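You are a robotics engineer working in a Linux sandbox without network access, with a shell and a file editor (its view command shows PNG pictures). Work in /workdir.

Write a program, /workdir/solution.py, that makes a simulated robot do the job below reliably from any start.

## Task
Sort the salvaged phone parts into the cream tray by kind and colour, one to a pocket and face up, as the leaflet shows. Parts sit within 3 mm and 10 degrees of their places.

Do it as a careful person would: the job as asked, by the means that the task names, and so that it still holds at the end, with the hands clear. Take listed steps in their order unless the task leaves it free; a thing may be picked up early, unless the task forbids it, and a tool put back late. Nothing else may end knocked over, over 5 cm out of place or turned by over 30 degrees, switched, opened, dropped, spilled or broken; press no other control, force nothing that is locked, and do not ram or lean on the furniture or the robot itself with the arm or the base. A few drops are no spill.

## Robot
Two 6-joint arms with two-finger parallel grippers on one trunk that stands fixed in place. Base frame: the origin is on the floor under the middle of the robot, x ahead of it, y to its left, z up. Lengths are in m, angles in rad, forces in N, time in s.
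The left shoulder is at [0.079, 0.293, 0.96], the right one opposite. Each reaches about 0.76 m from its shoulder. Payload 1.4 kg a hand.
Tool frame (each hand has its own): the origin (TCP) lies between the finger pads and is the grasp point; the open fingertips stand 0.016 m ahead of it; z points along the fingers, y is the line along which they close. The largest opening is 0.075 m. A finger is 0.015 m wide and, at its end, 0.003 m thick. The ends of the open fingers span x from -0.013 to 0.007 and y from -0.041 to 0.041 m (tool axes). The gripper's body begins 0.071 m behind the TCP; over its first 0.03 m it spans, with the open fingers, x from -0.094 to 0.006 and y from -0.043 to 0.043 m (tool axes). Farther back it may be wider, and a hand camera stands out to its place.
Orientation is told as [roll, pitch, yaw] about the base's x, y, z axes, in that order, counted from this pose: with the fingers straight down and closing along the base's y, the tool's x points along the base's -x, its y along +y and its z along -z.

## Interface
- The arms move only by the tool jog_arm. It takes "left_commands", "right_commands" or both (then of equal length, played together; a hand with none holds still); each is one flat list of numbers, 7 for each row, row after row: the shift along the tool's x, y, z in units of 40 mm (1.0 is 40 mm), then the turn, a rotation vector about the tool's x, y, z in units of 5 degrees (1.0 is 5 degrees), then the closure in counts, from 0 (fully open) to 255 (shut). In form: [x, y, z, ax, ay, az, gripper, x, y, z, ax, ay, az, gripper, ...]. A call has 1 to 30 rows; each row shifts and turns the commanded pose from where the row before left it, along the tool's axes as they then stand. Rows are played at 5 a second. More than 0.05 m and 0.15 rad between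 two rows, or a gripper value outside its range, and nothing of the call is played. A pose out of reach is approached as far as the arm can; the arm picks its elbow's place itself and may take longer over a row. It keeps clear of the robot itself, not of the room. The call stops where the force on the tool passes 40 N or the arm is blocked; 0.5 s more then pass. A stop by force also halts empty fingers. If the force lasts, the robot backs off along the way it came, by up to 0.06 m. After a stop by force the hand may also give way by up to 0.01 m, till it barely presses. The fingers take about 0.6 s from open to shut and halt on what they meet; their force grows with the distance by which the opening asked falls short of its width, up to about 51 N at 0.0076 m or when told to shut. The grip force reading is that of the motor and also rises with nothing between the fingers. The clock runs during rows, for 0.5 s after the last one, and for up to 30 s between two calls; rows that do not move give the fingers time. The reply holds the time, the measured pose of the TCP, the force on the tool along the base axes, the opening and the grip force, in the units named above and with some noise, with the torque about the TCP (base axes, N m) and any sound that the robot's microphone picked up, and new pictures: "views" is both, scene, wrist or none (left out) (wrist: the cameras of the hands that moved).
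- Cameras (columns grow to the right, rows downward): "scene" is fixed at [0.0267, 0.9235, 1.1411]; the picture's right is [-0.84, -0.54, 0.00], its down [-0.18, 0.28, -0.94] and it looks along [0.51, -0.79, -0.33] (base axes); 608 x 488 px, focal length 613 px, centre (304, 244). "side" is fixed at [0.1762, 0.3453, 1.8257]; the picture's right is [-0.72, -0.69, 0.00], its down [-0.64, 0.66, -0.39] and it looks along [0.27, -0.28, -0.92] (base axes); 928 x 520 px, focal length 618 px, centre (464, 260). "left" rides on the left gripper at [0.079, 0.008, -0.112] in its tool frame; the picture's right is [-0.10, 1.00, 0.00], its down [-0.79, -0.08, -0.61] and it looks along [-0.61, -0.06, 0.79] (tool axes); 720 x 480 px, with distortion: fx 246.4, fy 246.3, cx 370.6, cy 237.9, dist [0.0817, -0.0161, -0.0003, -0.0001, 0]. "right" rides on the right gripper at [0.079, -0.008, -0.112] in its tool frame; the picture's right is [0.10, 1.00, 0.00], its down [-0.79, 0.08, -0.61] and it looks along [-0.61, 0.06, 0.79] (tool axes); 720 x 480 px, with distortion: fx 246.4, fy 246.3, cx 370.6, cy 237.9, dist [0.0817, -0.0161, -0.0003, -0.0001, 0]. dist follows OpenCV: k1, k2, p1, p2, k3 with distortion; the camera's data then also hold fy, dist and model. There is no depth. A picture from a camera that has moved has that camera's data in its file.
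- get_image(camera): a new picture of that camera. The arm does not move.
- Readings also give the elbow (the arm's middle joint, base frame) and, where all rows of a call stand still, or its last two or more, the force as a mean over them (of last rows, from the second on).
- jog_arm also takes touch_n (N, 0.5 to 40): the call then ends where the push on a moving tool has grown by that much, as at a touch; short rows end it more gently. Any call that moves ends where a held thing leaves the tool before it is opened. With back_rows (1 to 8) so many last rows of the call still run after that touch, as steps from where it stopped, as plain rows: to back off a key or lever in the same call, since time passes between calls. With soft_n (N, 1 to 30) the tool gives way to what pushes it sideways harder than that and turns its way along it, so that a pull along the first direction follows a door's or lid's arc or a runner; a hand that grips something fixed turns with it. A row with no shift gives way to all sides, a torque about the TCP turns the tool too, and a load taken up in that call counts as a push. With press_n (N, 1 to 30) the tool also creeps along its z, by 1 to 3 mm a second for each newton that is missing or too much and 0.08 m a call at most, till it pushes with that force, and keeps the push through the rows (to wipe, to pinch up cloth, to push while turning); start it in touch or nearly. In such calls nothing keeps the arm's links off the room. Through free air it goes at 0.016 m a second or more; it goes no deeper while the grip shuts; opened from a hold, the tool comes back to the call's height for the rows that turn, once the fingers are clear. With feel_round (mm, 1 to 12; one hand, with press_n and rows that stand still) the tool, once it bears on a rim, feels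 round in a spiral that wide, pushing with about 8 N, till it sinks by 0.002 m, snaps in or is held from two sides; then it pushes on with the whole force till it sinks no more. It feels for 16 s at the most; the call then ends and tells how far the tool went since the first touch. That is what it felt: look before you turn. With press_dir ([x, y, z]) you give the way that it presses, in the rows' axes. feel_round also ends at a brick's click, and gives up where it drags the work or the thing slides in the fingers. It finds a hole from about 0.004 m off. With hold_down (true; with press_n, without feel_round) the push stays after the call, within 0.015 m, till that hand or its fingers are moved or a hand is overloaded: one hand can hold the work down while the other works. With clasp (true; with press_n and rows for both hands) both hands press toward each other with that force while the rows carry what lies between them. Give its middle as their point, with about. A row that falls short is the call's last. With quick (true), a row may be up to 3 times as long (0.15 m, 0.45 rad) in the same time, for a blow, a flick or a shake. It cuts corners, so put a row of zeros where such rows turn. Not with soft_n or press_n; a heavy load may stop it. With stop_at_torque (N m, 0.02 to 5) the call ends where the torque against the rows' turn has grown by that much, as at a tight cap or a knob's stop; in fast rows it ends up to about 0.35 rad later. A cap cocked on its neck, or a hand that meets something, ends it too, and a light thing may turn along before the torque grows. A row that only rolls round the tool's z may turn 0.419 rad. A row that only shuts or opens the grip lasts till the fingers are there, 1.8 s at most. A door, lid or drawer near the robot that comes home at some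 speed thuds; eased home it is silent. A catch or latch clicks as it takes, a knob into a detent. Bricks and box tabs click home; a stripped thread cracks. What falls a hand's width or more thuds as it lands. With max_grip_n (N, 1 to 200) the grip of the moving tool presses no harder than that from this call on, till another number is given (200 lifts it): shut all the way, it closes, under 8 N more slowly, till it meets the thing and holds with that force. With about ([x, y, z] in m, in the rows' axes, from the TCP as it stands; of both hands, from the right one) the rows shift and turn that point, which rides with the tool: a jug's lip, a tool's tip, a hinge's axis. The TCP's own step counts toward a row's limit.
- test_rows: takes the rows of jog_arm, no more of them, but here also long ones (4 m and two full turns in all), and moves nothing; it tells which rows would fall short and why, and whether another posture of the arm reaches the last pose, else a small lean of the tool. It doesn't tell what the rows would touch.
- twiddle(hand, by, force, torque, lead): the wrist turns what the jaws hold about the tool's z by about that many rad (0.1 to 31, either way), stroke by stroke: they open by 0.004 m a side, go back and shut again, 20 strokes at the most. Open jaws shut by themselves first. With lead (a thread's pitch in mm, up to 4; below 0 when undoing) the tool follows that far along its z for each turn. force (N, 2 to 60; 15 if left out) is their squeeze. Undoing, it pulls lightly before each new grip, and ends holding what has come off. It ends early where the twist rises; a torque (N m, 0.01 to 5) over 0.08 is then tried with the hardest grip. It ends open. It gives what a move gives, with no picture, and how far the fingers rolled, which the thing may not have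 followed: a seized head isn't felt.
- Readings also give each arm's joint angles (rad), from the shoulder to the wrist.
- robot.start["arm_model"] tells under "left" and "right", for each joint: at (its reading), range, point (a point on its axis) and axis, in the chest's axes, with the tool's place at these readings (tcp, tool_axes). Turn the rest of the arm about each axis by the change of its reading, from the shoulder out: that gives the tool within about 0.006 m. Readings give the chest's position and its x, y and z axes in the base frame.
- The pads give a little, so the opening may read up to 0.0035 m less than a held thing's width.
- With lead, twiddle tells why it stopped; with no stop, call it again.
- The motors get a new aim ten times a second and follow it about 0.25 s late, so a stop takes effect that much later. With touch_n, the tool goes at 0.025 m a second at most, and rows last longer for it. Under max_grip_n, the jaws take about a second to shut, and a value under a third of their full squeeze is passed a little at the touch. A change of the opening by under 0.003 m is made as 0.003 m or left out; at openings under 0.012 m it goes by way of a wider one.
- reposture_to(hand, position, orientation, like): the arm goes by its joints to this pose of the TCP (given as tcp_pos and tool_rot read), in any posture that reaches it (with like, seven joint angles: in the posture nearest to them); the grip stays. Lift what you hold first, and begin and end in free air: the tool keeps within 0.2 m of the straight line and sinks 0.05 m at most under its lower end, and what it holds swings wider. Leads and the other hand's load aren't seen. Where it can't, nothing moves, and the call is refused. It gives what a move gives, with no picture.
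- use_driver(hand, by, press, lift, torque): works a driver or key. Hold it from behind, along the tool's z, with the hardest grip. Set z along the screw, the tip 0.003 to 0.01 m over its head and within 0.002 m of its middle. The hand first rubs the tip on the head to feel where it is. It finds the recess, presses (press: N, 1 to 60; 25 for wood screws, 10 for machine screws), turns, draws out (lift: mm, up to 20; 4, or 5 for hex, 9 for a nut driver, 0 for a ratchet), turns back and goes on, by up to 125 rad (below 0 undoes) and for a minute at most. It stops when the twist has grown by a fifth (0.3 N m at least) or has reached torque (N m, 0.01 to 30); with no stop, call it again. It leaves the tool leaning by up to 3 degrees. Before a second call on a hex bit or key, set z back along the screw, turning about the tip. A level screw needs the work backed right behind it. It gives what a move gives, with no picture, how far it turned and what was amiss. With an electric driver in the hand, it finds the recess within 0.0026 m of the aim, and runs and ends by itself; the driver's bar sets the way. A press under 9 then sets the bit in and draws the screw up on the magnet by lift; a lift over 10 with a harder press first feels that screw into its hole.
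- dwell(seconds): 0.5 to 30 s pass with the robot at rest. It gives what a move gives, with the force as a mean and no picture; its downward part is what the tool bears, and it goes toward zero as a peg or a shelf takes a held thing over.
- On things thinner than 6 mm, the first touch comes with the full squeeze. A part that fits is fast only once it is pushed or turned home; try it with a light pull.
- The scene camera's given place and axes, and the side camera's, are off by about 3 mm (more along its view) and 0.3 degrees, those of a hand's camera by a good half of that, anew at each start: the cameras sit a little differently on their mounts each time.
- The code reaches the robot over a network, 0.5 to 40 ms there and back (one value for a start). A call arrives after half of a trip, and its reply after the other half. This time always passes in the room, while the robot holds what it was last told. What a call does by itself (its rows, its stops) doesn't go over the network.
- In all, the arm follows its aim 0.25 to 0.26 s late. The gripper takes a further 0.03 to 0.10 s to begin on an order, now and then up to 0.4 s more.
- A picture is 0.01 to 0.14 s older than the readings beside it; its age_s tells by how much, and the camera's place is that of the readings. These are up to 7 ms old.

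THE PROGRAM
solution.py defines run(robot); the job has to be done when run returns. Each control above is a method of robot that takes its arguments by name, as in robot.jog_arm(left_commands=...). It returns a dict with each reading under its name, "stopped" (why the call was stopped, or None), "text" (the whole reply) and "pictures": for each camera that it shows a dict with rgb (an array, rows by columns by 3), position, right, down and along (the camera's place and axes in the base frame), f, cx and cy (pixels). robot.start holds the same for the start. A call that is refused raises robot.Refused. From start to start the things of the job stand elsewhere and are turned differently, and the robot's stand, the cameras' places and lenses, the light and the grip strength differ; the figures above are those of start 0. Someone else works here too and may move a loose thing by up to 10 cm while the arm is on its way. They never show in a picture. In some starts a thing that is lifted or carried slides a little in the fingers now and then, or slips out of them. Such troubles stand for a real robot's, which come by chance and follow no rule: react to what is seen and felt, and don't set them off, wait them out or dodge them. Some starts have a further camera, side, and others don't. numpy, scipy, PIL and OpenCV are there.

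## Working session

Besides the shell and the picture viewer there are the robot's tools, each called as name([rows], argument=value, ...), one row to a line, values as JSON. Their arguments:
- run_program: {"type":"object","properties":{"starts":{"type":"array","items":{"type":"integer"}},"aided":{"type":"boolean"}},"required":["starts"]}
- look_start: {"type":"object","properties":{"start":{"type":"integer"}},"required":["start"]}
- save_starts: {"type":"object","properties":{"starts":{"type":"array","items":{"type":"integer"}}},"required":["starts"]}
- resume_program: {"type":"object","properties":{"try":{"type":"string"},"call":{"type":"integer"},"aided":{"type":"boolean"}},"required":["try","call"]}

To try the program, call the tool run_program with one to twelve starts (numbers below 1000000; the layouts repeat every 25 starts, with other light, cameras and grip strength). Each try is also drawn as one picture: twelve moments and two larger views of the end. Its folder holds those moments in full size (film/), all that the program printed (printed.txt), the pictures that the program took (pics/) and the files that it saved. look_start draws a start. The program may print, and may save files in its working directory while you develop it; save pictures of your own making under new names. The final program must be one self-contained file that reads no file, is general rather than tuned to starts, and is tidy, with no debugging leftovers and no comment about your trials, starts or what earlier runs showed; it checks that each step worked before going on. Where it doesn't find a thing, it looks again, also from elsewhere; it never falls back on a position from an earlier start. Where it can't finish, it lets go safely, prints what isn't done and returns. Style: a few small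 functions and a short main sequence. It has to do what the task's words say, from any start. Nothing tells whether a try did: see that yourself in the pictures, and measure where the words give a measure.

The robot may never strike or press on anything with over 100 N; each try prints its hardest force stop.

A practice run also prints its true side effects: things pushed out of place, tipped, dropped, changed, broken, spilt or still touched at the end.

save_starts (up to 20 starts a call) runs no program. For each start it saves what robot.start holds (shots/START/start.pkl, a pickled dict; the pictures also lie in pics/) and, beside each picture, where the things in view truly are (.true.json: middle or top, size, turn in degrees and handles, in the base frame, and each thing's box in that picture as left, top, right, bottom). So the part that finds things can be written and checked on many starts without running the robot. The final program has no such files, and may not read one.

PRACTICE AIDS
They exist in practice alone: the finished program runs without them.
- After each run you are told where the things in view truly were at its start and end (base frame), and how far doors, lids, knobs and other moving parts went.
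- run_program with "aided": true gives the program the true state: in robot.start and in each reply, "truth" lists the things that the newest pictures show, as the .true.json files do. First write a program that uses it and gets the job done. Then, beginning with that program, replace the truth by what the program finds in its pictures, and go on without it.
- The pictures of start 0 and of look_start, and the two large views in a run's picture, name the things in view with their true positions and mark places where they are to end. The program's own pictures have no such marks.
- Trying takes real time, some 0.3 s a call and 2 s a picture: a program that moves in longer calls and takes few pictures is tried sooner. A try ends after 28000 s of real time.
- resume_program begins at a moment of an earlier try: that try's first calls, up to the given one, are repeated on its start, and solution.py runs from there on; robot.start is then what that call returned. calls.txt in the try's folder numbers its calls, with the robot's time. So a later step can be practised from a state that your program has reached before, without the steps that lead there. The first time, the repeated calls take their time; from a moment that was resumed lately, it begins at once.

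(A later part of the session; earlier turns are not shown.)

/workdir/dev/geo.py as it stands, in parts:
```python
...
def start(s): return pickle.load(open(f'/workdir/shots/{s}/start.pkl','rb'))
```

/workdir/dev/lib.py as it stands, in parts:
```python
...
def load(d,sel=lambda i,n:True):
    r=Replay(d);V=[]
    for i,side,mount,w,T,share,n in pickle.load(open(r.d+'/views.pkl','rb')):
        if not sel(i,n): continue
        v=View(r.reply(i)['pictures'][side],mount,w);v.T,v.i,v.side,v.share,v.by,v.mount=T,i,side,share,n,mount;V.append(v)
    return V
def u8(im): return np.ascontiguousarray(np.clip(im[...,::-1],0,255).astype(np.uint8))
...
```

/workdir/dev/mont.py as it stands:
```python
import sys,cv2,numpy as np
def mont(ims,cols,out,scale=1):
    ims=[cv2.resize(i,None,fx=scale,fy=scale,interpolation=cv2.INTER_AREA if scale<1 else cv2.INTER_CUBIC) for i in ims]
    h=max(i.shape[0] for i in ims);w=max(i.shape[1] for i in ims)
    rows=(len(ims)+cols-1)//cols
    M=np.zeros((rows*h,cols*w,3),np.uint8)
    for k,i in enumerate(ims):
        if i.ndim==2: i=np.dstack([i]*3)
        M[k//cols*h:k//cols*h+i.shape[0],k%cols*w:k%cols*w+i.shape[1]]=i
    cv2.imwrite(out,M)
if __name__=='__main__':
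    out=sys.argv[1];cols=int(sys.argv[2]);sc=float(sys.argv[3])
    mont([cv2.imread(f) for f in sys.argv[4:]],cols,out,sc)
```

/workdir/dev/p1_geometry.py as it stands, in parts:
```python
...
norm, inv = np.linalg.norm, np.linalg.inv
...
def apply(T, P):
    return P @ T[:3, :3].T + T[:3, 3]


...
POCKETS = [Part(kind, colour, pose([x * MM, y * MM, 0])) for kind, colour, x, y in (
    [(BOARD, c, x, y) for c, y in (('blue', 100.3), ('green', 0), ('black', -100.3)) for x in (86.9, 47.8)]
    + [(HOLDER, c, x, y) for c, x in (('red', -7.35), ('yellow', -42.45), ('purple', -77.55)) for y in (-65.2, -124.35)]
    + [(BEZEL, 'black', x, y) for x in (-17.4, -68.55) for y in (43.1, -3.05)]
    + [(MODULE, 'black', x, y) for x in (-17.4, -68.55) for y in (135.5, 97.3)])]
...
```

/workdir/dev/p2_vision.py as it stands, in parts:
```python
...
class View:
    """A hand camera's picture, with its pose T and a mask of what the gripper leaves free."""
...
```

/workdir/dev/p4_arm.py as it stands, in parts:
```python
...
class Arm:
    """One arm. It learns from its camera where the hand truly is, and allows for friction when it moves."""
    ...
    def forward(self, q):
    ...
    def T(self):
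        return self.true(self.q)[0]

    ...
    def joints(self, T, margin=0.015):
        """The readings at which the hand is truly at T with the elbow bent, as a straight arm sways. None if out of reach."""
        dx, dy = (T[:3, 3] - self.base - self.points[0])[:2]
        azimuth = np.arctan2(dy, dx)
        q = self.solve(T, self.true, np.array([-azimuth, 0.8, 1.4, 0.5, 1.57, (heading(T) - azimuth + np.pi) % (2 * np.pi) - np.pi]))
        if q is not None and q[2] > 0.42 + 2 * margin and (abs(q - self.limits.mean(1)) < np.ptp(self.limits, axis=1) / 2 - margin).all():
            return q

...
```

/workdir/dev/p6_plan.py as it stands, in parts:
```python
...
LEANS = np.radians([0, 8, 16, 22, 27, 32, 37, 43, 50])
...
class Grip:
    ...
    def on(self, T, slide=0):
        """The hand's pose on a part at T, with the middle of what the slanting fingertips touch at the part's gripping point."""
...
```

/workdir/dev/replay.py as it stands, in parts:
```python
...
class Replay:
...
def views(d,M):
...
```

```bash
cd /workdir/runs/020_start26; ls film; cd /workdir/dev; rm -f m1.png; python - <<'E'
from lib import *
import json
ims=[]
for s in (0,3,7,11):
    d=pickle.load(open(f'/workdir/shots/{s}/start.pkl','rb'))
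    p=d['pictures']['scene'];a=Arm(type('R',(),{'start':d}),'left');T=a.forward(a.q)[0]
    C=View(d['pictures']['left']).T
    ax=np.array([p[k] for k in('right','down','along')]).T
    def px(P): q=(P-p['position'])@ax;return np.c_[q[:,0]/q[:,2]*p['f']+p['cx'],q[:,1]/q[:,2]*p['f']+p['cy']]
    S=4;im=u8(cv2.resize(p['rgb'],None,fx=S,fy=S,interpolation=cv2.INTER_CUBIC)*1.0)
    im=np.clip(255*(im/255.)**.6,0,255).astype(np.uint8)
    B=np.array(list(product((-.03,.012),(-.021,.021),(0,-.023))))
    for u in px(apply(C,B)): cv2.circle(im,tuple((u*S).astype(int)),2,(0,255,0),-1)
    for u in px(C[None,:3,3]): cv2.circle(im,tuple((u*S).astype(int)),3,(0,0,255),-1)
    ims.append(cv2.getRectSubPix(im,(480,480),tuple(map(float,u*S))))
mont(ims,4,'m1.png',.8)
E
```

```text
00_0s.png
01_66s.png
02_154s.png
03_290s.png
04_481s.png
05_761s.png
06_1197s.png
07_1487s.png
08_1832s.png
09_2259s.png
10_2937s.png
11_3436s.png
```

View /workdir/dev/m1.png

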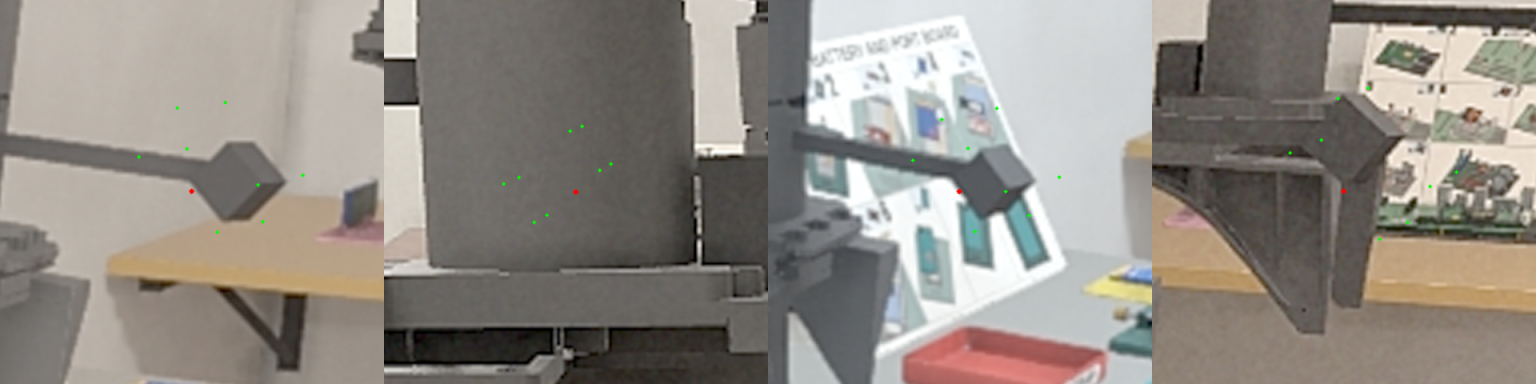

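```bash
cd /workdir/dev; grep -v "   seen\|SURVEY\|mats" ../runs/020_start26/notes.txt | sed 's/  */ /g' | awk '$1>554 && $1<1020' | grep -v "fingers 52" | cut -c1-130 | head -70; python - <<'E'
import pickle
print([(v[0],v[1][0],v[5]) for v in pickle.load(open('/workdir/runs/020_start26/views.pkl','rb')) if v[5] and 500<v[0]<800])
E
```

```text
558 locate board green share 0.66 moved [-4.4 -0.7 0.3 -6.3] z -6.1 tilt 1.3 | loc None [0. 0. 0.] view 557
559 settle True 1 [ 0. 1.1 -2.8 9.7 9.5 -8.3]
560 locate board black share 0.68 moved [0.1 1.8 0.5 0.1] z -6.5 tilt 1.1 | loc None [0. 0. 0.] view 559
561 settle True 1 [ -0.6 1.1 -0.9 12.8 -1.2 -27.3]
563 fingers 0 width 43.3 tip [-199.1 -50.9 -6.8]
567 in hand [-0.2 -0. -0.9 6.4 -1.7 2.8] share 0.63 | loc 0.81 [ 2.1 -1.1 -0.6] view 566
570 settle True 3 [-0.1 -0.4 0.8 3.1 15.3 -8.3]
571 in hand [ 1.1 -0.3 -2.1 32.8 -14.8 19.5] share 0.42 | loc 0.85 [ 3.3 -1.2 -0.8] view 570
574 settle True 3 [-0.2 0. 1.1 4.6 14.5 2.7]
575 in hand [ 3.1 0. -3. 8.9 -117.1 -9.7] share 0.43 | loc 0.8 [ 2.2 -0.2 -0.8] view 574
578 settle True 3 [ -0.6 0.3 0.8 6.9 -17.3 7.3]
579 in hand [-0.2 0. 0.2 0.1 9.5 4.6] share 0.46 | loc None [0. 0. 0.] view 578
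581 settle True 2 [ -0.6 0.1 -0.8 9.1 -27.9 -15.6]
582 in hand [-0.4 -0.1 0.3 0.4 19.8 0.7] share 0.46 | loc None [0. 0. 0.] view 581
582 RELEASE green board [ -0.2 0.1 5.3 -13.1 -142.8 -63.1]
583 fingers 50 width 50.3 tip [90.9 0.4 4.6]
585 locate board green share 0.71 moved [ 7.9 0. 2.2 56.2] z 2.2 tilt 10.1 | loc 0.74 [ 2.1 -0.5 -1.5] view 584
585 LIES green board [ 7.7 0.1 2.2 -1.8 -175.5 -7.5] NOT SEATED
585 PLAN green board [ 94.6 0.1 2.2 -1.8 -175.5 -7.5] 0.57 ('left', 43, 0, 0) to [86.9 0. 0. ] s 0.4
587 locate board green share 0.68 moved [-0.6 -0. 0.3 2.5] z 2.5 tilt 9.8 | loc 0.75 [ 2.2 -1.1 -0.5] view 586
588 settle True 1 [-2. 1. -1.4 11.7 3.1 6.1]
589 locate board green share 0.65 moved [-2.3 1.1 0.5 3.6] z 3.0 tilt 9.8 | loc None [0. 0. 0.] view 588
590 settle True 1 [-0.1 -0.1 0.9 5. -7.5 6.2]
592 fingers 0 width 50.3 tip [88. -0.8 1.4]
592 FAILED the fingers missed it
597 go failed False [ -8.9 5.2 -13.9 20. 35.5 1.6]
598 locate board black share 0.42 moved [ -13.3 -3.7 4.6 -259.4] z 7.6 tilt 21.6 | loc 0.21 [0. 0. 0.] view 597
602 go failed False [-6.7 4. -9.8 16. 27.3 0.6]
648 PLAN green board [ 20. 329.3 2.2 -6.3 10.3 -2953.6] 0.43 ('left', 16, 2, 2) to [-170. 30. 1570.8] s 1.5
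651 locate board green share 0.65 moved [-0.7 -0.7 0.5 -2.6] z 2.8 tilt 0.1 | loc None [0. 0. 0.] view 650
652 settle True 1 [ 0.8 -0.7 0.9 -14.4 4.1 2.4]
653 locate board green share 0.65 moved [-0.2 -0.5 -0.5 3.5] z 2.5 tilt 0.2 | loc None [0. 0. 0.] view 652
654 settle True 1 [ 1.2 -0.4 -0. -14.8 6. -1.1]
655 fingers 0 width 43.3 tip [ 20.1 327.9 -0.7]
658 in hand [-1.5 -0. -1.3 5. 10. 5.3] share 0.83 | loc 0.22 [0. 0. 0.] view 657
660 settle True 2 [ 0. -0.2 0.8 10.9 8.5 2.1]
661 in hand [ 0.1 0. -0.1 4. -0.2 2.5] share 0.82 | loc 0.13 [0. 0. 0.] view 660
663 settle True 2 [ 0. 0.4 1.3 11.9 7.7 -5.7]
664 in hand [-0. -0. 0. 2.4 0.7 1. ] share 0.83 | loc 0.16 [0. 0. 0.] view 663
665 fingers 50 width 50.3 tip [-170.3 30. -4.2]
667 locate board green share 0.79 moved [ 0.9 -2.7 0.6 6.7] z -6.4 tilt 0.7 | loc 0.21 [0. 0. 0.] view 666
667 LIES green board [ 1. -2.4 0.6 -8.2 8.2 -10.4] False
667 PLAN green board [-169. 27.6 -6.4 -0. 12.9 1560.3] 0.63 ('right', 50, 0, 0) to [86.9 0. 0. ] s 0.4
671 locate board black share 0.61 moved [ -2.5 3.9 0.1 -13.9] z -6.3 tilt 1.4 | loc None [0. 0. 0.] view 670
671 FAILED it is not there
673 locate board black share 0.63 moved [ -2.4 3.9 0. -17.9] z -6.4 tilt 1.5 | loc None [0. 0. 0.] view 672
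719 PLAN green board [-168.4 28.7 -7.1 3.6 7. 1560.2] 0.5 ('right', 43, 0, 0) to [47.8 0. 0. ] s 0.3
722 locate board black share 0.63 moved [-3.6 2.8 0.6 -8.7] z -6.5 tilt 1.0 | loc None [0. 0. 0.] view 721
722 FAILED it is not there
724 locate board black share 0.62 moved [-3.8 2.5 0.8 -6.3] z -6.3 tilt 1.0 | loc None [0. 0. 0.] view 723
769 PLAN green board [-168.6 28.4 -5.2 12. -3.1 1560.6] 0.6 ('right', 43, 0, 0) to [47.8 0. 0. ] s 0.4
772 locate board black share 0.64 moved [-2.7 2. -1. -3.1] z -6.2 tilt 1.1 | loc None [0. 0. 0.] view 771
772 FAILED it is not there
774 locate board black share 0.64 moved [ -3.3 2.4 -1.1 -12.9] z -6.3 tilt 0.8 | loc None [0. 0. 0.] view 773
819 PLAN green board [-165.9 27.3 -6.9 -9.3 14.5 1560.2] 0.6 ('right', 43, 0, 0) to [47.8 0. 0. ] s 0.4
822 locate board black share 0.63 moved [ -6. 3.9 0.7 -13. ] z -6.2 tilt 1.1 | loc None [0. 0. 0.] view 821
822 FAILED it is not there
824 locate board black share 0.65 moved [ -5.9 3.8 0.5 -13.9] z -6.4 tilt 0.8 | loc None [0. 0. 0.] view 823
869 PLAN green board [-168.6 28.5 -6.8 4.8 5.1 1556.8] 0.5 ('right', 43, 0, 0) to [47.8 0. 0. ] s 0.4
872 locate board black share 0.64 moved [-3.1 2.7 0.5 -4.7] z -6.3 tilt 1.1 | loc None [0. 0. 0.] view 871
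872 FAILED it is not there
874 locate board black share 0.63 moved [ -3.2 2.7 0.4 -10.9] z -6.3 tilt 0.7 | loc None [0. 0. 0.] view 873
919 PLAN green board [-168.9 28.4 -5.4 10.6 -2.8 1559.7] 0.6 ('right', 43, 0, 0) to [47.8 0. 0. ] s 0.4
922 locate board black share 0.65 moved [ -3.2 3.4 -1. -11.8] z -6.4 tilt 1.2 | loc None [0. 0. 0.] view 921
922 FAILED it is not there
924 locate board black share 0.67 moved [-2.9 2. -0.8 -5.8] z -6.2 tilt 0.7 | loc None [0. 0. 0.] view 923
969 PLAN green board [-166. 27.3 -6.9 -19.8 15.9 1559.9] 0.57 ('right', 43, 0, 0) to [47.8 0. 0. ] s 0.4
972 locate board black share 0.63 moved [ -5.3 4.1 0.5 -11.7] z -6.3 tilt 1.2 | loc None [0. 0. 0.] view 971
972 FAILED it is not there
974 locate board black share 0.63 moved [-5.9 3.2 0.6 -8.7] z -6.3 tilt 0.9 | loc None [0. 0. 0.] view 973
[(510, 'l', np.float64(0.97)), (512, 'l', np.float64(0.96)), (514, 'l', np.float64(0.89)), (516, 'l', np.float64(0.83)), (518, 'l', np.float64(0.91)), (520, 'l', np.float64(0.96)), (522, 'l', np.float64(0.94)), (524, 'l', np.float64(0.83)), (526, 'l', np.float64(0.87)), (528, 'l', np.float64(0.75)), (533, 'r', np.float64(0.91)), (535, 'r', np.float64(0.93)), (537, 'r', np.float64(0.84)), (541, 'r', np.float64(0.96)), (543, 'r', np.float64(0.96)), (545, 'r', np.float64(0.93)), (547, 'r', np.float64(0.95)), (549, 'r', np.float64(0.95)), (566, 'l', np.float64(0.81)), (570, 'l', np.float64(0.85)), (574, 'l', np.float64(0.8)), (584, 'l', np.float64(0.74)), (586, 'l', np.float64(0.75)), (597, 'l', np.float64(0.21)), (606, 'l', np.float64(0.14)), (608, 'l', np.float64(0.14)), (612, 'l', np.float64(0.13)), (614, 'l', np.float64(0.07)), (616, 'l', np.float64(0.08)), (627, 'r', np.float64(0.21)), (629, 'r', np.float64(0.17)), (631, 'r', np.float64(0.17)), (635, 'r',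 np.float64(0.27)), (637, 'r', np.float64(0.29)), (639, 'r', np.float64(0.39)), (643, 'r', np.float64(0.46)), (657, 'l', np.float64(0.22)), (660, 'l', np.float64(0.13)), (663, 'l', np.float64(0.16)), (666, 'l', np.float64(0.21)), (675, 'r', np.float64(0.17)), (677, 'r', np.float64(0.2)), (679, 'r', np.float64(0.12)), (685, 'r', np.float64(0.14)), (687, 'r', np.float64(0.26)), (698, 'l', np.float64(0.14)), (700, 'l', np.float64(0.17)), (702, 'l', np.float64(0.09)), (704, 'l', np.float64(0.09)), (706, 'l', np.float64(0.14)), (708, 'l', np.float64(0.15)), (710, 'l', np.float64(0.17)), (714, 'l', np.float64(0.22)), (716, 'l', np.float64(0.14)), (725, 'r', np.float64(0.22)), (727, 'r', np.float64(0.18)), (729, 'r', np.float64(0.1)), (733, 'r', np.float64(0.16)), (735, 'r', np.float64(0.23)), (737, 'r', np.float64(0.23)), (739, 'r', np.float64(0.38)), (741, 'r', np.float64(0.41)), (748, 'l', np.float64(0.17)), (750, 'l', np.float64(0.17)), (752, 'l', np.float64(0.11)), (754, 'l', np.float64(0.09)), (756, 'l', np.float64(0.11)), (758, 'l', np.float64(0.13)), (760, 'l', np.float64(0.18)), (762, 'l', np.float64(0.2)), (764, 'l', np.float64(0.07)), (766, 'l', np.float64(0.2)), (775, 'r', np.float64(0.2)), (777, 'r', np.float64(0.16)), (779, 'r', np.float64(0.16)), (783, 'r', np.float64(0.28)), (785, 'r', np.float64(0.29)), (787, 'r', np.float64(0.35)), (798, 'l', np.float64(0.15))]
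```

```bash
cd /workdir/dev; python - <<'E'
from lib import *
import json
r=Replay('020*');A=[Arm(r,s) for s in('left','right')]
for tx in (.53,.48):
  for a in A: a.errors[13:]=(-tx,-.01,-.727)
  print('tray x',tx)
  for k in POCKETS[:8]:
    row=[]
    for lean in LEANS[2:]:
        q=[a.joints(Grip(a,k.kind,lean,0).on(k.T),-.1) for a in A];row.append('/'.join('  - ' if x is None else '%.2f'%x[2] for x in q))
    print('%-12s'%k,k.T[:2,3]*1e3,'  '.join(row))
a=A[0]
for q3 in (.3,.4,.5,.6,.7,.8,1,1.3):
    F,J=a.forward(np.array([0,1.2,q3,.5,1.57,0]));print(q3,round(norm(inv(J)[2,:3]),1),end='; ')
E
```

```text
tray x 0.53
blue board   [ 86.9 100.3]   - /  -     - /  -   0.79/  -   1.03/  -   1.21/  -   1.38/  -   1.53/  - 
blue board   [ 47.8 100.3] 0.65/  -   0.98/  -   1.18/  -   1.34/  -   1.47/  -   1.61/  -   1.75/0.50
green board  [86.9  0. ]   - /  -     - /  -     - /  -     - /  -   0.68/0.35  0.96/0.82  1.17/1.06
green board  [47.8  0. ]   - /  -     - /  -   0.61/  -   0.89/0.73  1.08/0.96  1.26/1.15  1.42/1.32
black board  [  86.9 -100.3]   - /  -     - /  -     - /0.66    - /0.94    - /1.13    - /1.31    - /1.48
black board  [  47.8 -100.3]   - /0.45    - /0.89    - /1.10    - /1.27    - /1.41    - /1.55  0.79/1.69
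red holder   [ -7.3 -65.2]   - /0.97    - /1.19  0.63/1.34  0.88/1.47  1.06/1.59  1.22/1.71  1.37/1.83
red holder   [  -7.3 -124.4]   - /1.21    - /1.40    - /1.53    - /1.66    - /1.76  0.75/1.88  0.98/2.00
tray x 0.48
blue board   [ 86.9 100.3] 0.81/  -   1.09/  -   1.26/  -   1.41/  -   1.54/  -   1.67/  -   1.80/0.67
blue board   [ 47.8 100.3] 1.19/  -   1.38/  -   1.51/  -   1.64/  -   1.75/0.35  1.87/0.77  1.98/1.00
green board  [86.9  0. ]   - /  -     - /  -   0.77/0.54  0.99/0.85  1.16/1.05  1.32/1.22  1.47/1.38
green board  [47.8  0. ] 0.62/  -   0.94/0.79  1.13/1.01  1.28/1.17  1.40/1.31  1.54/1.45  1.66/1.58
black board  [  86.9 -100.3]   - /0.69    - /1.00    - /1.19    - /1.34    - /1.48  0.58/1.61  0.89/1.75
black board  [  47.8 -100.3]   - /1.11    - /1.31    - /1.45  0.34/1.58  0.74/1.69  0.97/1.81  1.15/1.93
red holder   [ -7.3 -65.2] 0.64/1.35  0.92/1.50  1.09/1.62  1.23/1.72  1.35/1.82  1.47/1.93  1.58/2.03
red holder   [  -7.3 -124.4]   - /1.54    - /1.69  0.41/1.80  0.75/1.90  0.93/2.00  1.09/2.10  1.24/2.20
0.3 129.1; 0.4 48.5; 0.5 29.9; 0.6 21.7; 0.7 17.0; 0.8 14.0; 1 10.5; 1.3 7.7; 
```

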